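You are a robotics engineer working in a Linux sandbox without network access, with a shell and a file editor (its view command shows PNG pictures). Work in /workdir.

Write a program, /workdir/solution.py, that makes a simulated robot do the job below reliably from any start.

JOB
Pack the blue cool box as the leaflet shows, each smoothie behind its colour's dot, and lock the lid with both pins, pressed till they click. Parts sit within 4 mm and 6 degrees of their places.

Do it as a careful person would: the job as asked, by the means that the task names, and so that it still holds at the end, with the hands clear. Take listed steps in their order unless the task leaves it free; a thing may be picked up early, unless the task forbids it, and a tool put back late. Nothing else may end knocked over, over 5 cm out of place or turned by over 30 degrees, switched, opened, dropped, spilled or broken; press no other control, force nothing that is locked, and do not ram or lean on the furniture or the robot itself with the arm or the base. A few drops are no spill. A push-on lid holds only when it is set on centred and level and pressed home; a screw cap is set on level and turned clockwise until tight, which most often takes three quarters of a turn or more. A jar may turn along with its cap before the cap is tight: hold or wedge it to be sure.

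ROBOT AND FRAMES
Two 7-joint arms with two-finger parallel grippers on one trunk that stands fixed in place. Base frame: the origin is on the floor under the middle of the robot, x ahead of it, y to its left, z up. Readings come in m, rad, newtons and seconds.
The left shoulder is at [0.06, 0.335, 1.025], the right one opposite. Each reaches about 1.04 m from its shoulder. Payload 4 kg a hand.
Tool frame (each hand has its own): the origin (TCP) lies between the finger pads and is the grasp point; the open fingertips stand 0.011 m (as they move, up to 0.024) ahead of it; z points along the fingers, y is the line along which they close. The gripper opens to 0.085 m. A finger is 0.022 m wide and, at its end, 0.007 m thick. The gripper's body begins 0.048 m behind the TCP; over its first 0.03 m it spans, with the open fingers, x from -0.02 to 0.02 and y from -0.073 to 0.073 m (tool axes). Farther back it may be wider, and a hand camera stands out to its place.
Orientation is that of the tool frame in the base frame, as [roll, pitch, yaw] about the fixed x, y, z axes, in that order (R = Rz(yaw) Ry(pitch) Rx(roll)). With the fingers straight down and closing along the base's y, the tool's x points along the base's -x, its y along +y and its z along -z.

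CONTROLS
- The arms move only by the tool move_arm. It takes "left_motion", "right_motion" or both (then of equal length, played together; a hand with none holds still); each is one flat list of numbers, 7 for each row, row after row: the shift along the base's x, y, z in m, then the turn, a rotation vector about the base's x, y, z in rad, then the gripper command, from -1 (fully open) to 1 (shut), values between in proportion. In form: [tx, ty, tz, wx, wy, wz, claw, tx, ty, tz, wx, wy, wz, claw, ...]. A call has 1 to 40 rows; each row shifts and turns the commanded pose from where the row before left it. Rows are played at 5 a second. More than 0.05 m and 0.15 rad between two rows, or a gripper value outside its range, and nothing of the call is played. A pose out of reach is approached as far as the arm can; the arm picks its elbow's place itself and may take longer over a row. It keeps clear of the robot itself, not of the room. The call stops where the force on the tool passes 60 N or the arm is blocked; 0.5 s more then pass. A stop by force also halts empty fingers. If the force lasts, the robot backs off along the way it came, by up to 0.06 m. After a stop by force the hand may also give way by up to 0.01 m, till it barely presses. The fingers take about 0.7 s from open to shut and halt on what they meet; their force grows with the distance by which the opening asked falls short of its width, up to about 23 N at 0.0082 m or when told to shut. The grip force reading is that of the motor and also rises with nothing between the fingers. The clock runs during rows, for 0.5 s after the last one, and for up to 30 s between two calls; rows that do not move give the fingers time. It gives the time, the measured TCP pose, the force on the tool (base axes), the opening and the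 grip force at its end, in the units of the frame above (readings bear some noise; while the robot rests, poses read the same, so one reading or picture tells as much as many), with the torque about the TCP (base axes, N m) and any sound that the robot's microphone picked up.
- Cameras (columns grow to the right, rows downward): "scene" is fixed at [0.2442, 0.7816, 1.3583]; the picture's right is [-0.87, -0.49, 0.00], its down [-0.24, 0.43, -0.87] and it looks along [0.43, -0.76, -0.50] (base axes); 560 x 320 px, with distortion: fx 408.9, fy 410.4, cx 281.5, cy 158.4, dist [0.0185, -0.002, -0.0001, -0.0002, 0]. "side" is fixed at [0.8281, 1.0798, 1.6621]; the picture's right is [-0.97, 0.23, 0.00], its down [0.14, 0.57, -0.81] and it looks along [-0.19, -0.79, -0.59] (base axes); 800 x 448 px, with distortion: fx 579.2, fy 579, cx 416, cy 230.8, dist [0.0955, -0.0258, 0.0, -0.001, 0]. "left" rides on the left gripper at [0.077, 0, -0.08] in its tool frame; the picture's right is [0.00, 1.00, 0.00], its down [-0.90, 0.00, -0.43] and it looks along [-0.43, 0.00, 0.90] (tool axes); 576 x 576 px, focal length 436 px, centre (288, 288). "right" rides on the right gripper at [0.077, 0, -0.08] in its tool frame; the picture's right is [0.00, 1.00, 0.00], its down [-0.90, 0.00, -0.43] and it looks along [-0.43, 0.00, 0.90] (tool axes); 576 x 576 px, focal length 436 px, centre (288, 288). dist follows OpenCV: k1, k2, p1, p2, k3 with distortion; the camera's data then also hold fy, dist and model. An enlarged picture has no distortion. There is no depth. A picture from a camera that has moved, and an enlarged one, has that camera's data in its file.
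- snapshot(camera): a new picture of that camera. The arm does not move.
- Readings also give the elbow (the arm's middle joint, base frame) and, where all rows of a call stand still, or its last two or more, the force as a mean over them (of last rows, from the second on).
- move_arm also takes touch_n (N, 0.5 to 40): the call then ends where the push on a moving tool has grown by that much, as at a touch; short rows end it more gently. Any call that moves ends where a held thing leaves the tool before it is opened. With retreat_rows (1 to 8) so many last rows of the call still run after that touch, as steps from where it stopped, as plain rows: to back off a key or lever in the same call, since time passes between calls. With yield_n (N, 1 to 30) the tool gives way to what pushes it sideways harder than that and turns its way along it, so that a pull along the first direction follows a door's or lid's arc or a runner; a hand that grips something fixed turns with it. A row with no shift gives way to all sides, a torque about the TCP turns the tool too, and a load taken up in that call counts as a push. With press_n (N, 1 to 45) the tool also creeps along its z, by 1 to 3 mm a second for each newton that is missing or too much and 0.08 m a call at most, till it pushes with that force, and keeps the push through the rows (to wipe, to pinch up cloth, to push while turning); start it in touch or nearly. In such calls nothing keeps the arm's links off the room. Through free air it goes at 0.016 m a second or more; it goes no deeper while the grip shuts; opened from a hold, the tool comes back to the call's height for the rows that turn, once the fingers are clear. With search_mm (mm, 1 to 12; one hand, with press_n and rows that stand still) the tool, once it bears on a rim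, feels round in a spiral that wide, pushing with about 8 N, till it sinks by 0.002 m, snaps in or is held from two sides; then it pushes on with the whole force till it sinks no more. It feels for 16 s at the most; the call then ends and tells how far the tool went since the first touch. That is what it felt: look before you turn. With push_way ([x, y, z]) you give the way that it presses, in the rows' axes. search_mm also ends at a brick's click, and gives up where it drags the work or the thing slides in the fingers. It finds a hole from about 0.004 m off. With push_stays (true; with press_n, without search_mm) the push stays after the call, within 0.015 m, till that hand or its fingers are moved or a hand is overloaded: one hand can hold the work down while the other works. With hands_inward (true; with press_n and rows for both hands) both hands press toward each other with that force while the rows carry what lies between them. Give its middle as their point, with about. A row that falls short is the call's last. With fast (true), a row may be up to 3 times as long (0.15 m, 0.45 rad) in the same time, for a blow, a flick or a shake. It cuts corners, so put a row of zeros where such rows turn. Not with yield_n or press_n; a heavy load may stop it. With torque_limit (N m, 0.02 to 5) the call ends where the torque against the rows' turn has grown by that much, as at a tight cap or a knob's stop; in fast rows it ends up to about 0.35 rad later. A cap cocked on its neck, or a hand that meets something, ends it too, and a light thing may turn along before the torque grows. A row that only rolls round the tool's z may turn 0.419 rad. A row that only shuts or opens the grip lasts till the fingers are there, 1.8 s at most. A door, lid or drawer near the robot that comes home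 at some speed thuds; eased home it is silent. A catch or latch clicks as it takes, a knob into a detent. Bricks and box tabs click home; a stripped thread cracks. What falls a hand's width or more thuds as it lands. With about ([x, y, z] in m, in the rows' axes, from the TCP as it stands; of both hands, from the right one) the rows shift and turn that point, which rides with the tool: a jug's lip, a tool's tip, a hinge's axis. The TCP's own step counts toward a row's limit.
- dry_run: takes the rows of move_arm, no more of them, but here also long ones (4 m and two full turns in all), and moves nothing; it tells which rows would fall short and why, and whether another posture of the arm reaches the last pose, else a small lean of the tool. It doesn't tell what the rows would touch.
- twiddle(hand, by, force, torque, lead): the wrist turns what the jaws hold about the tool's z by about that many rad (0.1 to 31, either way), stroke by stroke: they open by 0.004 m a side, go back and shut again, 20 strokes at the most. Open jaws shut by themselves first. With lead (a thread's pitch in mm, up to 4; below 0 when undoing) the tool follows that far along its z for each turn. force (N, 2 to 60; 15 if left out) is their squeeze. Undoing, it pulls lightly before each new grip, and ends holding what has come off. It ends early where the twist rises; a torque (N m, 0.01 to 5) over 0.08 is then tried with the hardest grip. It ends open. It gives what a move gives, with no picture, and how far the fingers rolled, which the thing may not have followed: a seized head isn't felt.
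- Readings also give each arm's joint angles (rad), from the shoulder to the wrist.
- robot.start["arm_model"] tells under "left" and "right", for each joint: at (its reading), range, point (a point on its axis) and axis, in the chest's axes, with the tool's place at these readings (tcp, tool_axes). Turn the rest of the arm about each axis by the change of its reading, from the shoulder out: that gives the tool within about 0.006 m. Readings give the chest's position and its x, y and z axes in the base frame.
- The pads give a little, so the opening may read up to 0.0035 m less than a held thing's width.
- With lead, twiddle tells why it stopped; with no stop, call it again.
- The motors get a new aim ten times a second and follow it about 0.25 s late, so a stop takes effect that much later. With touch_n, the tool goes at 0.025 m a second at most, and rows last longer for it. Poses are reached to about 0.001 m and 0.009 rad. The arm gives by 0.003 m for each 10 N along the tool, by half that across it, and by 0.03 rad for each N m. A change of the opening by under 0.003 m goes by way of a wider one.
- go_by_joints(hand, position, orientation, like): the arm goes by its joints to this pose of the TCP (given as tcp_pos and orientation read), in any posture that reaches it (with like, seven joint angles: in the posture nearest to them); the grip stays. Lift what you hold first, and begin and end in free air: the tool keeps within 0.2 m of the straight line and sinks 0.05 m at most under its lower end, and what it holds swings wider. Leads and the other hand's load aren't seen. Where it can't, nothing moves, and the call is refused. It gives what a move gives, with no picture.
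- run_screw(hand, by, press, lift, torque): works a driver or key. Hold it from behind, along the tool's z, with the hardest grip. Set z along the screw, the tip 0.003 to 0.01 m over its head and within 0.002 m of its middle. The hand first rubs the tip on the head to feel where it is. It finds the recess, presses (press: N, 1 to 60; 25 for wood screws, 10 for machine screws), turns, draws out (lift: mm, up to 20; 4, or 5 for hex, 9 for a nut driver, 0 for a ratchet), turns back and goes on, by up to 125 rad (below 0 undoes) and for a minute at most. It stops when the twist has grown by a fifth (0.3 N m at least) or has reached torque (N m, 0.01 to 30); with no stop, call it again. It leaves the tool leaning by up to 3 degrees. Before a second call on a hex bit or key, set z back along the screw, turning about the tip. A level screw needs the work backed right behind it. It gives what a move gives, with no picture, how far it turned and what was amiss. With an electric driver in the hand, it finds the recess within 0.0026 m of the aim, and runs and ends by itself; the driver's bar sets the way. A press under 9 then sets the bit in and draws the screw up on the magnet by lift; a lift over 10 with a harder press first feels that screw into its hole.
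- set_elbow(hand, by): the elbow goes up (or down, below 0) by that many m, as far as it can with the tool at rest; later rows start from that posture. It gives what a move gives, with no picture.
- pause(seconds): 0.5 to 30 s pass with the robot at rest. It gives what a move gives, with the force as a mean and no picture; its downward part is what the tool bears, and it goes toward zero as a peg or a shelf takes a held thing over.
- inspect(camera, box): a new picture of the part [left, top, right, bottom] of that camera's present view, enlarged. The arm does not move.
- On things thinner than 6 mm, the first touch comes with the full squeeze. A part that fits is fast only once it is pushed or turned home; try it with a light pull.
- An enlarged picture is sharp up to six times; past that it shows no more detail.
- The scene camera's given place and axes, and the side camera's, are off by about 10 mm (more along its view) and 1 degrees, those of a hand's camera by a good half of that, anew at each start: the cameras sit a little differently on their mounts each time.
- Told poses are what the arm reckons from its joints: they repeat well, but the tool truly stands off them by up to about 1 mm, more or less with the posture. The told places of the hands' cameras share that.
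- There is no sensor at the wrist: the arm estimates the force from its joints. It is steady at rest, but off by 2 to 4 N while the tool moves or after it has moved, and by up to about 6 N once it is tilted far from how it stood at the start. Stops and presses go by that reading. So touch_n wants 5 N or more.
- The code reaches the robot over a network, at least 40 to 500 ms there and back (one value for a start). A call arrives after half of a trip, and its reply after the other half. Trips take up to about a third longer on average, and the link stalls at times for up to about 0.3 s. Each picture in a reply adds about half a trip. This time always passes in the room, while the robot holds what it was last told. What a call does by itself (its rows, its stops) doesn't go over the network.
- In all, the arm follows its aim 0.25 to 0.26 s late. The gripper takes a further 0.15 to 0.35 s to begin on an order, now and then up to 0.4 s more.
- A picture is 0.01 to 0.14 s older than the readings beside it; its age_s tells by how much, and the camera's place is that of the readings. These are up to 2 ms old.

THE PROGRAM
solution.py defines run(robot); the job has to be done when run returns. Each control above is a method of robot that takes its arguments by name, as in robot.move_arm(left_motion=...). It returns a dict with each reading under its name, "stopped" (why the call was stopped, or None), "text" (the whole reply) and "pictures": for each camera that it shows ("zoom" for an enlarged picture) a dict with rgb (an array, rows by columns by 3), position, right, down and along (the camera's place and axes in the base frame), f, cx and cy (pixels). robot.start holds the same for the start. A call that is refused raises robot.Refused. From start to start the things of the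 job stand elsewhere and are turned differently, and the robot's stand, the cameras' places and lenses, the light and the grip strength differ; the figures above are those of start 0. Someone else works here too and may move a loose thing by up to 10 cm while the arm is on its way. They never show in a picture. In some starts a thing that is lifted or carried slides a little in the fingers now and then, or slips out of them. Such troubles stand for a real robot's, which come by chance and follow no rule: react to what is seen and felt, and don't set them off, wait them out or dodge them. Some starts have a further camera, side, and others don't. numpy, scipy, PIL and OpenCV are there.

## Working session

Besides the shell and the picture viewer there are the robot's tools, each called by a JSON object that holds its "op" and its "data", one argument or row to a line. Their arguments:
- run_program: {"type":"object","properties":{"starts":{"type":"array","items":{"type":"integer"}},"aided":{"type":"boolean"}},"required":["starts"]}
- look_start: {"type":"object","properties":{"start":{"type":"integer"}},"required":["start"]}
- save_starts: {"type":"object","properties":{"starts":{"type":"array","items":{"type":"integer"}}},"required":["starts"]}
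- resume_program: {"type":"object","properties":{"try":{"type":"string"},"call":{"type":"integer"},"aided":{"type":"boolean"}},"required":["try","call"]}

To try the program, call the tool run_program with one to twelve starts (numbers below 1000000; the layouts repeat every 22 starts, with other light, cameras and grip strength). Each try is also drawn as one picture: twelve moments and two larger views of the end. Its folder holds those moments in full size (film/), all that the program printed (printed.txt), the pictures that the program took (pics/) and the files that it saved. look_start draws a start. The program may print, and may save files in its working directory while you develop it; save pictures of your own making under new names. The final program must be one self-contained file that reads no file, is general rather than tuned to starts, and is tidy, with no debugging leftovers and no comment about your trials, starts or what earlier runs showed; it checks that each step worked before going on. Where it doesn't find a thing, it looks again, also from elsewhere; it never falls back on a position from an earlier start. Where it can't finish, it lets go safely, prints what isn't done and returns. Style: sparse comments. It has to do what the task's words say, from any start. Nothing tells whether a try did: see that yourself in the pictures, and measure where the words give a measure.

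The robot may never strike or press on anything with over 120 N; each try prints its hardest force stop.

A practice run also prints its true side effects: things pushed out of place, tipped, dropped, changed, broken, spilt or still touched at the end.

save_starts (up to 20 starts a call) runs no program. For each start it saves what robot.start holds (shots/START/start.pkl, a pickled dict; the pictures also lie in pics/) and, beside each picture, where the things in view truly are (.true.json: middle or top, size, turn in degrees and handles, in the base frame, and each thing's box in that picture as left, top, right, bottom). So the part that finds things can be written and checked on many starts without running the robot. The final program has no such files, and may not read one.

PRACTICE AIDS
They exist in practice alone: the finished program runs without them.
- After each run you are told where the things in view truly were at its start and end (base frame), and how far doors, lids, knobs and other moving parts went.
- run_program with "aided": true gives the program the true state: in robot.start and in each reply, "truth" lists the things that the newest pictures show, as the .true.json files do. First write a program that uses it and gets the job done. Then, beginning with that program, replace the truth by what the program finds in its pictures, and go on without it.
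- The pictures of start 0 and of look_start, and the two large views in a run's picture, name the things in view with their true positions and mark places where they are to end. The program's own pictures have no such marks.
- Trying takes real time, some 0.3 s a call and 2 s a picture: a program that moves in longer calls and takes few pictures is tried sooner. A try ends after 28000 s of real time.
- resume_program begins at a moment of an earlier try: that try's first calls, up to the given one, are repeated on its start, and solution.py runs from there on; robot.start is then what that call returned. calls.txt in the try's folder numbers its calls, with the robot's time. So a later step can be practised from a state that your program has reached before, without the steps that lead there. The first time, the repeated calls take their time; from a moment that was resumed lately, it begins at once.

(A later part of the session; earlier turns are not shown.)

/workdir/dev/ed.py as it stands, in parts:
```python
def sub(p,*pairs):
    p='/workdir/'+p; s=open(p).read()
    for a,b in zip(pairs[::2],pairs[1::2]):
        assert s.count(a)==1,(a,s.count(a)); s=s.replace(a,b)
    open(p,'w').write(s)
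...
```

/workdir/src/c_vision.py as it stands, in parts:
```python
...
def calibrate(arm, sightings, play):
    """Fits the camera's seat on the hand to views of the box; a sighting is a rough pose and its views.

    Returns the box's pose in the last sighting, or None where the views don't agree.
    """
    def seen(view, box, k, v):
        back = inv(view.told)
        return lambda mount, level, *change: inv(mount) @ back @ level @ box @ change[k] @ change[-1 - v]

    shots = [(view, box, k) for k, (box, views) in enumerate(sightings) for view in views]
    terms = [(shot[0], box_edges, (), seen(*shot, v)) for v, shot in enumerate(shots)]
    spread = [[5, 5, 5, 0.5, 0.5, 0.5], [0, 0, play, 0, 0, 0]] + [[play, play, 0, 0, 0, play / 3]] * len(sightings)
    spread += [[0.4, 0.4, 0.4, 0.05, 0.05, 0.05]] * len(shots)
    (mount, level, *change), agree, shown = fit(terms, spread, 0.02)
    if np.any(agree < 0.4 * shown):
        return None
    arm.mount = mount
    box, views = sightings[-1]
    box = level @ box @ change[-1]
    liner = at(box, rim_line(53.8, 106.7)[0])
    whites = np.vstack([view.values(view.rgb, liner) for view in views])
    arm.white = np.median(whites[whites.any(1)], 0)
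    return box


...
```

```bash
cd /workdir && cat src/e_job.py
```

```text
# The job

WORKPLACE = (0.585, -0.02)
LOOKOUTS = [(0.67, 0.27), (0.67, -0.32), (0.64, -0.02), (0.84, -0.3), (0.72, 0.52), (0.82, 0.1)]
HOVER = 0.06
LID_PLACE = Part(LID, shift(0, 0, RIM - 0.004))
ENTRY = {LID: 0.004, PIN: 0.021}


def leaflet(smoothies):
    """The parts in their order and at their places in the box; smoothies are given from right to left."""
    across = turn(z=np.pi / 2)
    return [*(Part(SHORT, shift(0, s * CELL / 2, FLOOR) @ across) for s in (-1, 1)),
            Part(LONG, shift(0, 0, FLOOR)),
            *(Part(ICE, shift(0, s * POCKET, FLOOR) @ across) for s in (-1, 1)),
            *(Part(smoothies[k], shift(s * CELL / 2, (k - 1) * CELL, FLOOR)) for k in (2, 1, 0) for s in (-1, 1)),
            LID_PLACE,
            *(Part(PIN, shift(s * LUG, 0, 0.11)) for s in (-1, 1))]


def backed(T, distance):
    return T @ shift(0, 0, -distance)


class Job:
    def __init__(self, robot):
        self.left, self.right = self.arms = Arm(robot, 'left'), Arm(robot, 'right')
        self.left.other, self.right.other = self.right, self.left
        self.worker = self.left
        self.box = None
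        self.todo = leaflet(SMOOTHIES)
        self.packed, self.loose, self.stands, self.missed = [], [], [], []
        self.upset = False

    @property
    def table(self):
        return USUAL_TABLE if self.box is None else self.box[2, 3]

    @property
    def level(self):
        return self.table + 0.22

    def in_box(self, place):
        return Part(place.kind, self.box @ place.pose)

    def obstacles(self, but=None):
        parts = [self.in_box(place) for place in self.packed] + [part for part in self.loose if part is not but]
        return np.vstack([self.box @ BOX, *self.stands, *(part.solids for part in parts)])

    def go(self, arm, goal):
        if not arm.travel(goal, self.level):
            raise Trouble(f'the {arm.name} arm cannot get to where it is needed')

    def looks(self, arm, point, distance, facings):
        goals = (arm.drawn_in(arm.aimed(point, distance, facing)) for facing in facings)
        return [arm.look() for goal in goals if arm.travel(goal, self.level)]

    def looks_down(self, arm, point):
        return self.looks(arm, point, 0.38, [turn(x=a * DEG) @ tool(0, 27 + abs(a) / 3) for a in (0, -20, 20)])

    def post(self, arm):
        """Takes the arm aside, to where it watches the box."""
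        goal = arm.aimed([*WORKPLACE, self.table + RIM + 0.02], 0.48, tool(125 * arm.side, -30))
        if norm(at(goal) - at(arm.pose)) > 0.015:
            self.go(arm, goal)

    def employ(self, arm):
        self.post(arm.other)
        self.worker = arm
        return arm

    def watch(self, arm):
        return arm.look(at(self.box, block(80, 120, (50, 200))))

    # The box

    def reference(self, play):
        """What shows where the box is: its rim, or the lid once that is on."""
        guess = box_guess(self.box, play)
        return guess._replace(edges=LID.edges, pose=self.box @ LID_PLACE.pose) if LID_PLACE in self.packed else guess

    def follow_box(self, views, reach):
        guess = self.reference(reach / MM)
        pose, share = track(views, [guess], reach)[0]
        if share < 0.45:
            return False
        self.box = pose @ inv(guess.pose) @ self.box
        return True

    def first_sighting(self):
        arm = self.left
        for x, y in [(0.78, 0.0)] * 2 + LOOKOUTS:
            views = self.looks(arm, [x, y, self.table + RIM], 0.34, [tool(-20, 40)])
            box = spot_box(views[0], self.table) if views else None
            if box is not None:
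                views += self.looks(arm, at(box, RIM * UP), 0.3, [tool(-20, 35) @ turn(z=a * DEG) for a in (-70, 70)])
                self.box = calibrate(arm, [(box, views)], 20)
                if self.box is not None:
                    return self.box, views
        raise Trouble('the box was not found')

    def find_box(self, arm):
        if self.follow_box([arm.other.look()], 0.006):
            return
        for x, y in sorted(LOOKOUTS, key=lambda p: norm(p - at(self.box)[:2])):
            views = self.looks_down(arm, [x, y, self.table + RIM])
            if LID_PLACE in self.packed:
                lids = find_parts([LID], views, [x, y, self.table + RIM - 0.01], BOX[:0], False)
                poses = [lid.pose @ turn(z=np.pi * (lid.pose[0, 0] < 0)) @ inv(LID_PLACE.pose) for lid in lids]
            else:
                poses = [spot_box(view, self.table) for view in views]
            for pose in poses:
                if pose is not None:
                    self.box = shift(at(pose)[:2], self.table) @ turn(z=heading(pose))
                    if self.follow_box(views, 0.012):
                        return
        raise Trouble('the box was not found again')

    def fetch_box(self, arm):
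        """Slides the box by its front lug to where both hands reach straight down into it."""
        goal = shift(WORKPLACE, self.table)
        if norm(at(self.box) - at(goal)) < 0.012 and abs(heading(self.box)) < 5 * DEG:
            return True
        holds = [shift(-0.078, 0, 0.113) @ backed(tool(0, lean), 0.012) for lean in (25, 35, 45)]
        hold = min(holds, key=lambda G: arm.strain(self.box @ G, raised(self.box @ G, HOVER)))
        self.go(arm, raised(self.box @ hold, HOVER))
        if not self.follow_box([arm.look()], 0.012):
            return False
        arm.grip(0.06)
        arm.move(raised(self.box @ hold, 0.035))
        taken = arm.move(self.box @ hold, step=0.005, touch_n=10)
        if taken:
            arm.grip(0)
            taken = abs(arm.gap - 0.032) < 0.005 and arm.move(goal @ hold, step=0.015)
            arm.grip(0.06)
        arm.move(raised(arm.pose, 0.08))
        arm.grip(FULL_GAP)
        if taken:
            self.box = goal
        return taken

    def study_box(self, arm, facings, earlier, play):
        """Calibrates the arm's camera on the box at the workplace."""
        for _ in range(3):
            views = self.looks(arm, at(self.box, RIM * UP), 0.25, facings)
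            self.post(arm)
            views.append(self.watch(arm))
            box = calibrate(arm, earlier + [(self.box, views)], play)
            if box is not None:
                self.box = box
                return
            self.find_box(self.employ(self.left))
            self.fetch_box(self.left)
            self.employ(arm)
        raise Trouble(f'the pictures of the {arm.name} hand do not agree on the box')

    def read_dots(self):
        """The smoothies in the order of the dots, from right to left."""
        views = [self.watch(arm) for arm in self.arms]
        patch = np.stack(np.mgrid[0:1, -16:17, 40:90], -1).reshape(-1, 3) * MM
        for facing in (tool(0, 70), tool(0, -10), None):
            scores = np.zeros((3, 3))
            for view, k, j in product(views, range(3), range(3)):
                face = np.sign(at(inv(self.box), at(view.pose))[0])
                points = at(self.box, patch + [face * 0.0626, (k - 1) * CELL, 0])
                scores[k, j] = max(scores[k, j], view.values(view.mask(SMOOTHIES[j].colour), points).mean())
            if len(set(scores.argmax(1))) == 3 and scores.max(1).min() > 0.04:
                return [SMOOTHIES[j] for j in scores.argmax(1)]
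            if facing is not None:
                views += self.looks(self.employ(self.left), at(self.box, 0.07 * UP), 0.28, [facing])
        raise Trouble('the dots on the box could not be read')

    def set_up(self):
        for arm in (self.left, self.right):
            arm.move(shift([0.42, 0.33 * arm.side, 1.08] - at(arm.pose)) @ arm.pose, step=0.04)
        for _ in range(4):
            sighting = self.first_sighting()
            if self.fetch_box(self.left):
                break
        else:
            raise Trouble('the box could not be drawn near')
        self.study_box(self.left, [tool(0, 25), tool(-90, 10), tool(90)], [sighting], 20)
        self.study_box(self.right, [tool(10, 45), tool(90, 10), tool(-90)], [], 1)
        self.todo = leaflet(self.read_dots())

    # Finding and taking parts

    def survey(self, x, y, wanted):
        centre = [x, y, self.table]
        views = self.looks_down(self.employ(self.left if y > -0.1 else self.right), centre + 0.04 * UP)
        for fallen in (False, True):
            missing = [place.kind for place in self.todo]
            for part in self.loose:
                missing.remove(part.kind)
            if fallen and not self.upset and any(part.kind is wanted for part in self.loose):
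                break
            for part in find_parts(dict.fromkeys(missing), views, centre, self.obstacles(), fallen):
                if part.kind in missing:
                    missing.remove(part.kind)
                    self.loose.append(part)
                    if part.kind.stand is not None and not (fallen or self.upset):
                        self.stands.append(shift(at(part.pose)) @ turn(z=heading(part.pose)) @ part.kind.stand)

    def find(self, kind):
        """The loose parts of a kind; they are looked for on the side of the box first where they belong."""
        side = (0.6, -0.25 if kind.is_round else 0.2)
        for x, y in sorted(LOOKOUTS, key=lambda p: norm(np.subtract(p, side))) + [(None, None)]:
            parts = [part for part in self.loose if part.kind is kind]
            if parts:
                return parts
            if x is not None:
                self.survey(x, y, kind)
        raise Trouble(f'no {kind.name} was found')

    def seating(self, arm, hold, width, place):
        """The turn of the place in which the arm can put in a part that it holds so, or None."""
        obstacles = self.obstacles()
        options = []
        for R in place.kind.turns:
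            T = self.box @ place.pose @ R @ hold
            cost = arm.strain(T, raised(T, ENTRY.get(place.kind, RIM - FLOOR)))
            if cost < np.inf and T[2, 2] < -0.75:
                room = clearance(T @ hand(width + 0.008), obstacles)
                if room > -0.002:
                    options.append((cost - 200 * min(room, 0.001), place.pose @ R))
        return min(options, key=lambda option: option[0])[1] if options else None

    def grip_cost(self, arm, part, grip, place, obstacles):
        T = part.pose @ grip.pose
        cost = grip.cost + arm.strain(T, backed(T, HOVER), raised(T, 0.02))
        room = clearance(T @ hand(grip.opening), obstacles) if cost < np.inf else -1
        if room < -0.002:
            return np.inf
        cost += 0.7 * sum(np.allclose(T, missed, atol=0.1) and norm(at(T) - at(missed)) < 0.01
                          for missed in self.missed)
        direct = grip.cost < 1 and self.seating(arm, grip.pose, grip.width, place) is not None
        return cost + 150 * max(0, 0.003 - room) + 1.5 * (not direct)

    def choose(self, place):
        """The best arm, part and grip; a slant is given where the part is only reached with the hand askew."""
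        parts = self.find(place.kind)
        for slants in ((0,), (-10, 10), (-18, 18), (-26, 26), (-34, 34)):
            options = []
            for part in parts:
                ground = raised(solids(block(2000, 2000, (-100, -1))), part.corners[:, 2].min())
                obstacles = np.vstack([self.obstacles(part), ground])
                for arm, grip, slant in product(self.arms, part.kind.grips, slants):
                    grip = grip._replace(pose=grip.pose @ about(0.016 * UP, turn(x=slant * DEG)))
                    if (part.pose @ grip.pose)[2, 2] < -0.35:
                        far = norm(part.middle - arm.shoulder) + norm(part.middle - at(self.box))
                        options.append((self.grip_cost(arm, part, grip, place, obstacles) + far, arm, part, grip))
            cost, *best = min(options, key=lambda option: option[0], default=[np.inf])
            if cost < np.inf:
                return *best, slants[0] != 0
        raise Trouble(f'no hand can get at the {place.kind.name}')

    def reach_for(self, arm, part, grip):
        """Looks at the part once more from close by, and brings the open fingers round it."""
        obstacles = self.obstacles(part)
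        around = np.vstack([obstacles, arm.other.solids])
        hovers = [backed(part.pose @ grip.pose, HOVER + extra) for extra in (0, 0.03, 0.06, 0.09)]
        hover = next((T for T in hovers if clearance(T @ hand(FULL_GAP), around) > 0.008), hovers[-1])
        self.go(arm, arm.drawn_in(hover))
        if arm.other.held:
            part, share = refine([arm.look(), arm.other.look()], part, [3, 3, 3, 1, 1, 1], 0.006)
        else:
            part, share = refine([arm.look()], part, [5, 5, 0, 0, 0, 3], 0.008, [obstacles])
        if share < 0.3:
            raise Trouble(f'the {part.kind.name} is not where it was')
        T = part.pose @ grip.pose
        arm.grip(grip.opening)
        arm.move(backed(T, 0.04), backed(T, 0.028), step=0.015)
        arm.move(T, step=0.005, touch_n=8)
        if norm(at(arm.pose) - at(T)) > 0.005:
            self.missed.append(T)
            arm.move(backed(arm.pose, 0.04))
            raise Trouble(f'the fingers met something at the {part.kind.name}')
        return part

    def take(self, arm, part, grip):
        part = self.reach_for(arm, part, grip)
        arm.grip(0)
        if not max(grip.width - 0.006, 0.0012) < arm.gap < grip.width + 0.004:
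            self.missed.append(arm.pose)
            arm.grip(grip.opening)
            arm.move(backed(arm.pose, 0.04))
            raise Trouble(f'the fingers did not get the {part.kind.name}')
        arm.held = Part(part.kind, inv(grip.pose))
        arm.origin = None if arm.other.held else arm.pose

    def draw_nearer(self, arm, part, grip):
        self.reach_for(arm, part, grip)
        upright = raised(shift(at(arm.pose)) @ tool(0), HOVER)
        pull = shift(at(arm.drawn_in(upright, 0.02)) - at(upright))
        arm.grip(grip.width + 0.007)
        arm.move(pull @ arm.pose, step=0.005, touch_n=20)
        arm.grip(grip.opening)
        arm.move(backed(arm.pose, HOVER))
        arm.grip(FULL_GAP)

    def pick(self, place):
        for _ in range(3):
            arm, part, grip, askew = self.choose(place)
            (self.draw_nearer if askew else self.take)(self.employ(arm), part, grip)
            self.loose.remove(part)
            if not askew:
                return
        raise Trouble(f'the {place.kind.name} stays out of reach')

    # Carrying parts and putting them in

    def carry(self, arm, goal):
        hanging = max(T[2, 3] - at(T, arm.held.corners)[:, 2].min() for T in (arm.pose, goal))
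        if not arm.travel(goal, heights(self.obstacles())[1] + 0.014 + hanging, step=0.03):
            raise Trouble(f'the {arm.held.kind.name} could not be carried on')

    def measure(self, arm, views, others=()):
        """Finds how the part lies in the hand now: it may have slid, or swung round between the pads."""
        pads = arm.pose @ shift(0, 0, fingertips(arm.gap) - 0.008)
        results = []
        for angle in sorted(range(-100, 101, 10), key=abs):
            pose = pads @ turn(y=angle * DEG) @ inv(pads) @ arm.load.pose
            guess = Guess(arm.held.kind.edges, pose, pads, [3, 0.7, 5, 0.3, 3, 0.3], [self.obstacles()])
            results.append(track(views, [guess, *others], 0.01))
            if results[-1][0][1] > 0.55:
                break
        (pose, share), *rest = max(results, key=lambda result: result[0][1] + 0.1 * (result is results[0]))
        if share < 0.25:
            raise Trouble(f'the {arm.held.kind.name} is not seen in the hand')
        arm.held = Part(arm.held.kind, inv(arm.pose) @ pose)
        return rest

    def hand_over(self, giver, place):
        """Gives the part to the other hand, which takes it in a better way."""
        taker, kind = giver.other, place.kind
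        meeting = at(self.box, [0.15, 0, 0.26])
        self.carry(giver, giver.drawn_in(shift(meeting - giver.load.middle) @ giver.pose))
        self.measure(giver, [giver.look(), taker.look(giver.load.middle + block(90, 90, 90))])
        if self.seating(giver, inv(giver.held.pose), giver.gap, place) is not None:
            return
        options = []
        for grip in kind.grips:
            pointing = (giver.held.pose @ grip.pose)[:3, 2]
            if abs(pointing[2]) < 0.8:
                y, z = unit(pointing - UP) * giver.side, -unit(pointing + UP)
                offer = shift(meeting) @ turn(y=-15 * DEG) @ inv(frame(np.cross(y, z), y, z))
                offer = offer @ shift(-giver.held.middle)
                part = Part(kind, offer @ giver.held.pose)
                cost = self.grip_cost(taker, part, grip, place, offer @ hand(giver.gap + 0.008))
                options.append((cost + giver.strain(offer), offer, grip))
        for cost, offer, grip in sorted(options, key=lambda option: option[0])[:6]:
            if cost < np.inf and giver.travel(offer, self.level, step=0.03):
                self.take(taker, giver.load, grip)
                giver.let_go()
                giver.move(backed(giver.pose, 0.09), step=0.02)
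                giver.grip(FULL_GAP)
                self.employ(taker)
                return
        raise Trouble(f'the {kind.name} cannot be handed over')

    def insert(self, arm, place, seat):
        def goal(height):
            return raised(self.box @ seat, height) @ inv(arm.held.pose)

        def left_to_go():
            return arm.pose[2, 3] - goal(0)[2, 3]

        entry = ENTRY.get(place.kind, RIM - FLOOR)
        self.carry(arm, goal(entry + 0.014))
        for attempt in range(4):
            reference = self.reference(0.5 if place.kind is LID else 3)._replace(covers=[arm.load.solids])
            (pose, share), = self.measure(arm, [arm.look(), self.watch(arm.other)], [reference])
            if share < 0.4:
                raise Trouble('the box is not where it was')
            self.box = pose @ inv(reference.pose) @ self.box
            arm.move(goal(entry + 0.008))
            arm.move(goal(entry + 0.003))
            arm.move(goal(-0.003), step=0.005, touch_n=6 + attempt)
            if left_to_go() > 0.004 and attempt:
                arm.play([np.zeros(6)] * 3, press_n=9, search_mm=3, push_way=[0, 0, -1])
                arm.move(raised(arm.pose, -left_to_go() - 0.003), step=0.005, touch_n=9)
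            if left_to_go() < (0.011 if place.kind is PIN else 0.005):
                arm.let_go()
                arm.move(raised(arm.pose, self.level - arm.pose[2, 3]), step=0.02)
                arm.grip(FULL_GAP)
                return
            arm.move(raised(arm.pose, entry + 0.01 - left_to_go()), step=0.015)
        raise Trouble(f'the {place.kind.name} does not go in')

    def bring(self, place):
        self.pick(place)
        for _ in range(4):
            arm = self.worker
            seat = self.seating(arm, inv(arm.held.pose), arm.gap, place)
            if seat is not None:
                return self.insert(arm, place, seat)
            self.hand_over(arm, place)
        raise Trouble(f'the {place.kind.name} cannot be held as it has to go in')

    def is_seated(self, place):
        arm, part = self.employ(self.worker), self.in_box(place)
        top = [*part.middle[:2], part.corners[:, 2].max()]
        views = self.looks(arm, top, 0.24, [turn(x=a * DEG) @ tool(0, 25 + a / 2) for a in (-14, 14)])
        seen, share = refine(views + [self.watch(arm.other)], part, [3, 3, 5, 1, 1, 1], 0.008, [self.obstacles()])
        off = at(inv(part.pose), seen.middle) - place.kind.middle
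        high = 0.012 if place.kind is PIN else 0.003 if place.kind is LID else 0.004
        return share > 0.3 and norm(off[:2]) < 0.006 and off[2] < high and tilt(seen.pose) < 6 * DEG

    def press(self, place):
        arm = self.worker
        head = self.box @ place.pose @ shift(0, 0, 0.036) @ backed(tool(0, 3), fingertips(0))
        arm.grip(0)
        self.go(arm, raised(head, 0.02))
        clicks = arm.clicks
        for force in (18, 26, 34):
            arm.move(raised(head, -0.014), step=0.002, touch_n=force)
            arm.move(raised(head, 0.012))
            if arm.clicks > clicks:
                break
        arm.move(raised(head, 0.07))
        arm.grip(FULL_GAP)
        return arm.clicks > clicks

    def clear_hands(self):
        """Sets down what is still held, where it came from if it can, and lifts the hands."""
        for arm in sorted(self.arms, key=lambda arm: arm.held is not None):
            if arm.held:
                try:
                    self.post(arm.other)
                    self.set_down(arm)
                except Trouble as trouble:
                    print(f'{trouble}.')
            if arm.pose[2, 3] < self.level:
                arm.move(arm.drawn_in(raised(arm.pose, self.level - arm.pose[2, 3])))
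            if not arm.held:
                arm.grip(FULL_GAP)

    def set_down(self, arm):
        goal = arm.origin
        if goal is None:
            foot = np.r_[arm.load.middle[:2], arm.load.corners[:, 2].min()]
            goal = arm.drawn_in(shift(at(self.box, [0.15, 0.1 * arm.side, 0]) - foot) @ arm.pose)
        self.carry(arm, raised(goal, 0.03))
        arm.move(raised(goal, -0.004), step=0.005, touch_n=6)
        arm.let_go()

    def pack(self, place):
        for _ in range(7):
            clicks = sum(arm.clicks for arm in self.arms)
            try:
                self.bring(place)
            except Trouble as trouble:
                print(f'{trouble}; looking again.')
                self.loose, self.upset = [], True
                self.clear_hands()
                self.find_box(self.employ(self.worker))
                self.fetch_box(self.worker)
            if self.is_seated(place):
                if place.kind is PIN and clicks == sum(arm.clicks for arm in self.arms) and not self.press(place):
                    raise Trouble('a pin is in its hole but did not click')
                return
            self.loose, self.upset = [], True
        raise Trouble(f'the {place.kind.name} could not be put in its place')

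    def do(self):
        self.set_up()
        while self.todo:
            self.pack(self.todo[0])
            self.packed.append(self.todo.pop(0))
        self.post(self.worker)


def run(robot):
    job = Job(robot)
    try:
        job.do()
        print('The cool box is packed and both pins have clicked.')
    except (Trouble, robot.Refused) as trouble:
        job.clear_hands()
        print(f'Stopped: {trouble}. Not done: {", ".join(place.kind.name for place in job.todo)}.')
```

```bash
cd /workdir && cat dev/wrap.py dev/env.py dev/u.py dev/ed.py dev/t8.py dev/t9.py
```

```text
import pickle as _pk, traceback as _tb, time as _tm, sys as _sys
KINDS={'short divider':SHORT,'long divider':LONG,'ice pack':ICE,'cool box lid':LID,'locking pin':PIN,**{k.name+' bottle':k for k in SMOOTHIES}}
np.set_printoptions(suppress=True,linewidth=200)
NOTES=[]; _R=[None]; HOOK=globals().get('HOOK')
def _centre(p): return at(p.pose,(p.kind.corners.min(0)+p.kind.corners.max(0))/2-(.002*UP if p.kind is LID else 0))
def _err(p):
    s=f"{p.kind.name} {np.round(_centre(p),3)} tilt {tilt(p.pose)/DEG:.1f} yaw {heading(p.pose)/DEG:.1f}"
    c=[t for tr in _R[0].truths[::-1] for t in tr if KINDS.get(t['name']) is p.kind]
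    if not c: return s
    t=min(c,key=lambda t:norm(t['centre']-_centre(p)))
    return s+f" | err {np.round((_centre(p)-t['centre'])*1000,1)} true tilt {t['tilt']} yaw {t['yaw']}"
def _where():
    f=_sys._getframe(2); out=[]
    while f:
        if isinstance(f.f_locals.get('self'),Job) and f.f_code.co_name not in('do','pack','bring','pick','looks','go','employ','<listcomp>','looks_down','w'): out.append(f.f_code.co_name)
        f=f.f_back
    return '/'.join(out[::-1])
class _Log:
    def __init__(s, robot):
        s._r=robot; s.start=robot.start; s.Refused=robot.Refused; s.log=[]; s.n=0; s.last=robot.start; s.truths=[]; s.job=None
    def __getattr__(s,name):
        f=getattr(s._r,name)
        def call(**kw):
            tag=_where()
            r=HOOK(s,name,kw,tag) if HOOK else None
            r=r or f(**kw); s.n+=1
            if name in('snapshot','inspect'):
                s.truths=(s.truths+[r.get('truth') or []])[-3:]
                pic=list(r['pictures'].values())[0]
                s.log.append(dict(n=s.n,tag=tag,cam=kw['camera'],pic={k:v for k,v in pic.items() if k!='rgb'},read={k:v for k,v in s.last.items() if k not in('pictures','arm_model','truth','text')},truth=r.get('truth')))
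                print(f'   #{s.n} pic{len(s.log)-1} {kw["camera"]} {tag}')
            elif name=='dry_run':
                if 'fall short' in r['text']: print(f'   #{s.n} DRY {tag}',r['text'][:300])
            else:
                s.last=r
                h='left' if 'left_motion' in kw or kw.get('hand')=='left' else 'right'
                extra=[l[:170] for l in r['text'].split('\n') if not l.startswith(('left_','right_','chest','time')) and 'joints allow' not in l]
                print(f'   #{s.n} {h[0]} {tag} t',r['time'],r[h+'_tcp_pos'],r[h+'_orientation'],'F',r[h+'_wrist_force'],'gap',r[h+'_finger_gap'],{k:v for k,v in kw.items() if 'motion' not in k} or '',extra or '')
            return r
        return call
def _idx(views): return [v.idx for v in views]
def _patch(owner,name,after):
    f=owner[name] if isinstance(owner,dict) else getattr(owner,name)
    def w(*a,**k):
        r=f(*a,**k); after(r,*a,**k); return r
    owner.__setitem__(name,w) if isinstance(owner,dict) else setattr(owner,name,w)
def _a_look(r,arm,*a): r.idx=len(_R[0].log)-1
def _a_cal(r,arm,s,play):
    print('CAL',arm.name,np.round(at(arm.mount)*1000,1),np.round(rotvec(arm.mount)*1000,1),None if r is None else (np.round(at(r)*1000,1),round(heading(r)/DEG,2)),arm.white,[t['centre'] for tr in _R[0].truths for t in tr if t['name']=='blue cool box'][-1:])
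    NOTES.append(('calin',arm.name,[(b,_idx(v)) for b,v in s],play))
    if r is not None: NOTES.extend([('cal',arm.name,arm.mount,r),('white',arm.name,arm.white)])
_depth=[0]
def _a_track(r,views,guesses,reach):
    if _depth[0]: return
    tag=_where()
    NOTES.append(('track',tag,_idx(views),[(getattr(getattr(g.edges,'__self__',None),'name','box'),*g[1:]) for g in guesses],reach,r))
    for g,(pose,share) in zip(guesses,r):
        k=getattr(g.edges,'__self__',None); d=inv(g.pivot)@pose@inv(g.pose)@g.pivot
        print(' TRACK',tag,_idx(views),f'share {share:.2f} moved',np.round(at(d)*1000,1),np.round(rotvec(d)/DEG,1),_err(Part(k,pose)) if k else f'box {np.round(at(pose),4)}')
_fp=find_parts
def find_parts(kinds,views,centre,known,fallen):
    _depth[0]=1; t=_tm.process_time(); r=_fp(kinds,views,centre,known,fallen); _depth[0]=0
    NOTES.append(('find',[k.name for k in kinds],_idx(views),centre,known,fallen,[(p.kind.name,p.pose) for p in r]))
    print('FIND',_idx(views),'fallen' if fallen else 'upright',f'{_tm.process_time()-t:.1f}s')
    for p in r: print(' FOUND',_err(p))
    return r
_patch(Arm,'look',_a_look); _patch(globals(),'calibrate',_a_cal); _patch(globals(),'track',_a_track)
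_patch(Job,'choose',lambda r,job,place:print('=====',r[0].name,_err(r[1]),'grip',np.round(at(r[2].pose)*1000),np.round(r[2].pose[:3,2],2),r[2][1:],r[3]))
_patch(Job,'is_seated',lambda r,job,place:print('SEATED',place.kind.name,r))
_patch(Job,'__init__',lambda r,job,robot:setattr(robot,'job',job))
_lg=Arm.let_go
def _let_go(arm):
    j=_R[0].job
    if arm.held and j.todo: print(' RELEASE',np.round(at(inv(j.box),at(arm.load.pose))*1000-at(j.todo[0].pose)*1000,1))
    _lg(arm)
Arm.let_go=_let_go
_run=run
def run(robot):
    L=_R[0]=_Log(robot); t=_tm.process_time()
    try: _run(L)
    except Exception: print(_tb.format_exc())
    finally:
        _pk.dump((L.log,NOTES),open('log.pkl','wb')); print('CPU',_tm.process_time()-t); print(' '*2500+'end')
import sys,glob,pickle,time; sys.path.insert(0,'/workdir/dev')
from u import *
for f in sorted(glob.glob('/workdir/src/*.py')): exec(compile(open(f).read(),f,'exec'))
np.set_printoptions(suppress=True,linewidth=200)
class FakeArm:
    def __init__(s,name): s.name=name; s.mount=np.eye(4); s.white=np.array([190,170,148],np.float32)
def arms(notes):
    A={n:FakeArm(n) for n in('left','right')}
    for n in notes:
        if n[0]=='cal': A[n[1]].mount=n[2]; A[n[1]].box=n[3]
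        if n[0]=='white': A[n[1]].white=n[2]
    return A
def tcp(l,n=None):
    n=n or l['cam']; T=shift(l['read'][n+'_tcp_pos']); T[:3,:3]=Rotation.from_euler('xyz',l['read'][n+'_orientation']).as_matrix(); return T
def V(l,A): return View(pic(l),A[l['cam']],np.vstack([tcp(l,n)@hand(min(.085,max(0,l['read'][n+'_finger_gap']))) for n in A]))
def rect(v,o,u,w,ur,wr,sc=5,grid=10):
    U,V=np.meshgrid(np.arange(ur[0],ur[1],1/sc),np.arange(wr[1],wr[0],-1/sc))
    P=np.array(o)+(U[...,None]*u+V[...,None]*w)/1000
    uv=v.project(P).astype(np.float32)
    im=cv2.remap((255*(v.rgb[...,::-1]/255.)**.7).astype(np.uint8),uv[...,0],uv[...,1],cv2.INTER_CUBIC)
    for a in range(-200,200,grid):
        c=int(round((a-ur[0])*sc)); r=int(round((wr[1]-a)*sc))
        cv2.putText(im,str(a),(c-8,12),0,.35,(0,255,255)); cv2.putText(im,str(a),(0,r+3),0,.35,(0,255,255))
        for b in range(-200,200,grid): cv2.circle(im,(c,int(round((wr[1]-b)*sc))),1,(255,0,0),-1)
    return im
def overlay(v,items,sc=1,covers=(),txt=''):
    im=cv2.resize((255*(v.rgb[...,::-1]/255)**.8).astype(np.uint8),None,fx=sc,fy=sc,interpolation=cv2.INTER_CUBIC)
    def dots(uv,c):
        for p in uv[v.shows(uv)]: cv2.circle(im,tuple(np.round(((p+.5)*sc-.5)*16).astype(int).tolist()),18,c,-1,cv2.LINE_AA,4)
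    for T,edges in items:
        seen=inv(v.pose)@T
        for col,P,W in edges(at(inv(seen))):
            ok=~hidden(at(v.pose),at(T,P),np.vstack([v.hands,*covers]))
            dots(v.pixels(at(seen,P[ok])),(255,0,255)); m=match_edges(v,seen,covers,col,P,W,.0012); dots(v.pixels(at(seen,m[0])),(0,255,0))
    cv2.putText(im,txt,(4,20),0,.7,(0,255,255),2)
    return im
KINDS={'short divider':SHORT,'long divider':LONG,'ice pack':ICE,'cool box lid':LID,'locking pin':PIN,**{k.name+' bottle':k for k in SMOOTHIES}}
BYNAME={k.name:k for k in KINDS.values()}
def tframe(t):
    a=t['yaw']+(0 if t['name']=='ice pack' else 90)
    if 'bottle' in t['name'] or 'pin' in t['name']: a=0
    T=shift(t['centre'][:2],t['foot_top_z'][0])@turn(z=a*DEG)
    if 'divider' in t['name'] and 2<=t['tilt']<=8: T=T@shift(0,0,.0375)@turn(y=-t['tilt']*DEG)@shift(0,0,-.0375)
    return T
def centre_of(p): return at(p.pose,(p.kind.corners.min(0)+p.kind.corners.max(0))/2-(.002*UP if p.kind is LID else 0))
def err(p,truth):
    c=[t for t in truth if KINDS.get(t['name']) is p.kind]
    if not c: return 'no truth'
    t=min(c,key=lambda t:norm(t['centre']-centre_of(p)))
    return f"err {np.round((centre_of(p)-t['centre'])*1000,1)} tilt {tilt(p.pose)/DEG:.1f}/{t['tilt']}"+('' if p.kind.is_round else f" dyaw {((heading(p.pose)-heading(tframe(t)))/DEG+90)%180-90:.1f}")
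import pickle,glob,cv2,numpy as np,json,os
def load(run):
    d=glob.glob(f'/workdir/runs/{run}')[0]
    log,notes=pickle.load(open(d+'/log.pkl','rb'))
    fs=sorted([f for f in glob.glob(d+'/pics/*.png') if not os.path.basename(f).startswith('000_')],key=lambda f:int(os.path.basename(f).split('_')[0]))
    fs=fs[-len(log):]
    for l,f in zip(log,fs): l['file']=f
    return log,notes
def pic(l):
    return dict(l['pic'],rgb=cv2.imread(l['file'])[...,::-1].copy())
def mont(ims,cols,out='/workdir/dev/a.png',sc=1):
    ims=[cv2.resize(i,None,fx=sc,fy=sc,interpolation=cv2.INTER_AREA) if sc!=1 else i for i in ims]
    H=max(i.shape[0] for i in ims);W=max(i.shape[1] for i in ims)
    ims=[cv2.copyMakeBorder(i,0,H-i.shape[0],0,W-i.shape[1],0) for i in ims]
    while len(ims)%cols: ims.append(np.zeros_like(ims[0]))
    cv2.imwrite(out,np.vstack([np.hstack(ims[i:i+cols]) for i in range(0,len(ims),cols)]))
if __name__=='__main__':
    import sys
    log,_=load(sys.argv[1]); ims=[]
    for k in sys.argv[4:]:
        for i in (range(*map(int,k.split(':'))) if ':' in k else [int(k)]):
            if i>=len(log): break
            im=cv2.imread(log[i]['file']); cv2.putText(im,f"{i} {log[i]['cam']} {log[i]['tag']}",(4,20),0,.7,(0,255,255),2); ims.append(im)
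    mont(ims,int(sys.argv[2]),sc=float(sys.argv[3]))
def sub(p,*pairs):
    p='/workdir/'+p; s=open(p).read()
    for a,b in zip(pairs[::2],pairs[1::2]):
        assert s.count(a)==1,(a,s.count(a)); s=s.replace(a,b)
    open(p,'w').write(s)
def between(p,a,b,new):
    p='/workdir/'+p; s=open(p).read(); i=s.index(a); j=s.index(b,i+1) if b else len(s)
    open(p,'w').write(s[:i]+new+s[j:])
from env import *
D=pickle.load(open('white.pkl','rb'))
for s in map(int,sys.argv[1:]):
  log,notes=load(f'007_start{s}'); A=arms(pickle.load(open('cal.pkl','rb'))[s])
  ims=[]
  for n in notes:
    if n[0]!='held': continue
    _,name,i,pose=n; k=KINDS[name]; l=log[i]; vs=[V(l,A),V(log[i+1],A)]; box=A[l['cam']].box
    pads=tcp(l)@shift(0,0,.016); t=time.time()
    ref=box_guess(box,.5 if k is LID else 3)._replace(covers=[pose@k.solids])
    if k is PIN: ref=ref._replace(edges=LID.edges,pose=box@LID_PLACE.pose)
    (p,sh),(b,sb)=track(vs,[Guess(k.edges,pose,pads,[3,.7,5,.3,3,.3],[box@BOX]),ref],.01)
    d=inv(pads)@p@inv(pose)@pads
    print(s,i,name[:14],f'{sh:.2f} {sb:.2f}',np.round(at(d)*1000,1),np.round(rotvec(d)/DEG,1),'box',np.round((at(b)-at(ref.pose))*1000,1),'rel',err(Part(k,shift(np.r_[[t for t in l['truth']+log[i-1]['truth']+log[5]['truth'] if t['name']=='blue cool box'][0]['centre'][:2],.74]-at(b@inv(ref.pose)@box))@p),l['truth']))
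    if i in(15,25,30,41,49,57,68,73): ims+=[overlay(v,[(p,k.edges),(b,ref.edges)],txt=name) for v in vs]
mont(ims,4,sc=.8)
from env import *
out={}
for s in (1,2,3,4,7,8,10,11,15,16,21):
  log,notes=load(f'007_start{s}'); A=arms(notes); old={n:(A[n].mount,A[n].box) for n in A}; far=[n for n in notes if n[0]=='cal'][0][3]
  G=lambda *i:[V(log[k],A) for k in i]
  tb=[t for t in log[5]['truth'] if t['name']=='blue cool box'][0]['centre']
  b=calibrate(A['left'],[(far,G(1,2,3)),(shift(.585,-.02,.74),G(5,6,7,9))],20)
  b2=calibrate(A['right'],[(b,G(10,11,12,13))],1)
  f=lambda n,b:f"{np.round(at(A[n].mount)*1000,1)} {np.round(rotvec(A[n].mount)*1000)} "+('None' if b is None else f"{np.round((at(b)-[tb[0],tb[1],.74])*1000,1)}")
  print(s,f('left',b),f('right',b2),A['left'].white,A['right'].white)
  out[s]=[x for n,B in(('left',b),('right',b2)) for x in(('cal',n,A[n].mount,b if B is None else B),('white',n,A[n].white))]
  if s==8: mont([overlay(v,[(B,box_edges)]) for v,B in zip(G(1,5,6,9,10,11,12,13),[far]+[b]*3+[b if b2 is None else b2]*4)],4,sc=.8)
pickle.dump(out,open('cal.pkl','wb'))
```

```bash
cd /workdir/dev && python3 - <<'E'
from ed import *
sub('src/c_vision.py','box = level @ box @ change[-1]','box = level @ box @ change[len(sightings) - 1]')
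E
time python3 t9.py && python3 t8.py 2 8
```

```text
1 [-0.5  3.1  9.7] [ 8. -6. -7.] [-0.7  0.9 -0.4] [ 5.5 -0.5  3.7] [  9. -14.   2.] [-0.7 -0.5  0.1] [209. 188. 163.] [206. 179. 153.]
2 [-0.8 -3.2 -2.6] [-15.  -6.   5.] [-1.7  0.8 -1.5] [-5.3  0.  -8.3] [-1.  7. -1.] [-0.4  0.2 -0.1] [186. 170. 146.] [201. 179. 149.]
3 [ 4.9 -0.9  0.2] [-0.  6. -1.] [-0.1  0.7 -0.5] [-4.1  2.8 -1.7] [-4. -2.  5.] [0.9 0.  1.1] [194.5 177.  155. ] [185.5 170.  150. ]
4 [-0.   1.3  5.2] [4. 3. 3.] [ 1.3 -0.2 -1.5] [-3.5 -3.3  7.1] [ 3. -0. -8.] [1.1 1.3 0.4] [187. 163. 142.] [197. 166. 141.]
7 [-7.5  2.6  1.8] [6. 2. 3.] [ 0.2 -0.2 -0.4] [-3.  -0.4  2. ] [-10.   0.  -4.] [0.3 0.3 1. ] [218. 199. 178.] [222.5 203.  179.5]
8 [-5.5 -0.7 -1.8] [  1. -11.  -2.] [ 2.4 -0.5 -2. ] [-0.7  6.7  0.6] [12.  2. -1.] [ 0.5 -0.6  1.5] [189. 171. 151.] [201. 173. 153.]
10 [ 4.3  0.9 -4.2] [ 4. -0.  5.] [-0.5 -0.2  0.5] [ 2.5 -2.   5. ] [ 4. -1. -7.] [-0.  -0.2  0.8] [201. 190. 177.] [220.  199.  175.5]
11 [-1.8 -8.6 -7.9] [ -7.   5. -10.] [1.2 0.  0.2] [ 2.9 -1.7  1.7] [-2.  4.  4.] [ 0.5 -0.3  1. ] [195. 179. 159.] [188. 170. 146.]
15 [ 5.5 -1.2 -5.1] [-2.  2.  2.] [0.7 0.1 0.2] [-0.9 -2.4 10.1] [ 1. -4.  8.] [ 0.4 -0.4  1. ] [210. 185. 159.] [203.  183.  163.5]
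16 [4.9 3.1 9.4] [-7. -0.  1.] [ 0.7  0.6 -1.2] [ 2.5  6.4 -1.4] [-4.  7.  4.] [-0.1  0.5 -0.1] [217.  209.5 189. ] [195. 173. 147.]
21 [-0.8 -0.7 -9.5] [ 0. -0. -6.] [-0.   0.4  2.2] [-5.2 -1.5 -2.1] [11. -3. -9.] [0.7 0.3 1. ] [193.5 174.5 156. ] [197.  177.  155.5]
2 15 short divider 0.91 0.91 [ 0.2 -1.2  0.8] [0.1 0.2 0.1] box [0.8 0.2 0.7] rel err [0.5 0.7 0.3] tilt 0.5/0 dyaw 0.0
2 20 short divider 0.90 0.92 [-0.8 -1.1  0.2] [0.2 0.1 0.2] box [0.1 0.3 0.6] rel err [0.7 0.4 0.2] tilt 0.2/0 dyaw -0.5
2 25 long divider 0.70 0.99 [ 1.3 -0.4  0.9] [-0.1  0.1  0.2] box [ 0.5 -0.1  0.5] rel err [0.6 0.8 0.1] tilt 0.4/0 dyaw -0.0
2 30 ice pack 0.85 0.91 [-2.7  0.2  1.3] [ 0.3 -0.1 -0.6] box [0.4 0.2 0.6] rel err [ 0.6  1.3 -1.1] tilt 0.4/0 dyaw -0.7
2 35 ice pack 0.91 0.98 [-2.2  0.3  2.7] [-0.2 -0.3 -0.3] box [-0.1 -1.1  0.2] rel err [ 1.1  1.5 -1.1] tilt 0.4/0 dyaw -0.4
2 41 green smoothie 0.57 0.97 [0.2 0.2 0.2] [-0.1  0.3 -0. ] box [ 0.  -0.1  0.1] rel err [ 0.5 -0.4  0.4] tilt 0.2/0
2 45 green smoothie 0.47 0.89 [0.3 0.  1. ] [-0.   0.2 -0. ] box [-0.4  0.1 -0.1] rel err [ 0.8 -0.4  0.5] tilt 0.6/0
2 49 yellow smoothi 0.50 0.98 [-1.1  0.2  0.3] [-0.1  1.4 -0. ] box [ 0.1 -0.3  0.2] rel err [ 1.3 -0.1 -1. ] tilt 1.2/0
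2 53 yellow smoothi 0.49 0.88 [-0.6  0.1  1.5] [-0.1  1.4 -0. ] box [-0.5 -0.2  0.3] rel err [ 1.4 -0.1 -1.7] tilt 1.4/0
2 57 purple smoothi 0.41 0.97 [-1.3  0.   1.3] [-0.1  0.2 -0. ] box [-0.3  0.1  0.4] rel err [ 0.1  0.3 -1.2] tilt 0.2/0
2 61 purple smoothi 0.38 0.88 [-1.3  0.2  2.7] [-0.1  0.3 -0. ] box [-0.2 -0.2  0.1] rel err [ 0.1  0.1 -1.9] tilt 0.2/1
2 68 cool box lid 0.68 0.89 [-2.3 -0.2  3.5] [-0.1  1.   0.4] box [-0.9 -0.4 -0.2] rel err [ 1.8  2.4 -1.9] tilt 1.1/0 dyaw -0.1
2 73 locking pin 0.67 0.61 [-0.6  0.2  0.7] [0.  0.7 0. ] box [ 0.4 -0.6 -0.5] rel err [-0.5 -0.  -0.2] tilt 0.5/1
2 79 locking pin 0.79 0.54 [ 0.4  0.3 -0.4] [-0.  -1.9 -0. ] box [-1.1 -1.8 -0.8] rel err [1.8 1.  1. ] tilt 1.7/1
8 15 short divider 0.75 0.89 [ 1.8 -0.1  2.1] [ 0.1  0.2 -0.2] box [-0.6  0.   0.4] rel err [-0.   0.8 -0.6] tilt 0.5/0 dyaw 0.2
8 20 short divider 0.72 0.90 [1.9 0.2 1.2] [ 0.1 -0.1 -0.3] box [-1.   0.4  0.5] rel err [-0.2  0.5  0.3] tilt 0.2/0 dyaw 0.0
8 25 long divider 0.66 0.97 [0.6 0.8 4.3] [-0.1 -0.1  0.4] box [-0.4  0.3  0.9] rel err [ 0.3  0.5 -0.3] tilt 0.2/0 dyaw -0.5
8 30 ice pack 0.76 0.89 [-0.4 -0.6  4. ] [ 0.1 -0.1 -0.1] box [-0.4 -0.1  0.1] rel err [-0.4  1.4 -0.9] tilt 0.2/0 dyaw 0.3
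8 35 ice pack 0.86 0.95 [ 0.2 -0.4  4.2] [ 0.3  0.3 -0.1] box [-0.9  0.3  0.2] rel err [ 0.5  0.9 -0.8] tilt 0.6/0 dyaw -0.1
8 41 green smoothie 0.47 0.95 [ 0.2  0.6 -1.2] [-0.1  0.7 -0. ] box [-0.6 -0.3 -0.3] rel err [ 0.5 -0.4  0.2] tilt 0.6/1
8 45 green smoothie 0.44 0.87 [ 0.3  0.2 -0.9] [-0.2 -0.1 -0. ] box [-0.3  0.1 -0.1] rel err [-0.1 -0.3 -0.2] tilt 0.2/0
8 49 yellow smoothi 0.41 0.98 [ 0.6  0.2 -1.6] [-0.   0.7 -0. ] box [-0.5  0.2 -0.1] rel err [ 0.5 -0.8  0.5] tilt 0.5/0
8 53 yellow smoothi 0.43 0.88 [ 0.2 -0.1 -0.2] [-0.   1.8 -0. ] box [-0.4  0.3  0.2] rel err [ 1.2 -0.4 -1.3] tilt 1.6/1
8 57 purple smoothi 0.38 0.97 [-0.6 -0.3 -0.2] [ 0.   0.1 -0. ] box [-0.3  0.2  0.1] rel err [-0.5 -0.3 -2. ] tilt 0.1/1
8 61 purple smoothi 0.32 0.88 [-0.1 -0.1 -0.6] [-0.  -0.2 -0. ] box [-0.3  0.2  0.2] rel err [-0.7 -0.3 -1.9] tilt 0.4/1
8 68 cool box lid 0.63 0.57 [-2.5 -0.8  4. ] [-0.1  0.4  0.2] box [-0.4  0.5  0.1] rel err [-0.9  2.2 -2. ] tilt 0.5/0 dyaw -0.6
8 73 locking pin 0.61 0.46 [-1.2 -0.   0. ] [ 0.  -0.4  0. ] box [ 1.9 -1.9  0.5] rel err [-3.3  1.7 -3.4] tilt 0.4/2
8 79 locking pin 0.57 0.22 [-0.2 -0.1  0.6] [-0.  -0.6 -0. ] box [ 1.4 -4.8  0.3] rel err [-2.1  4.3 -2.4] tilt 0.8/0
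real	0m13.057s
user	0m21.402s
sys	0m0.830s
```

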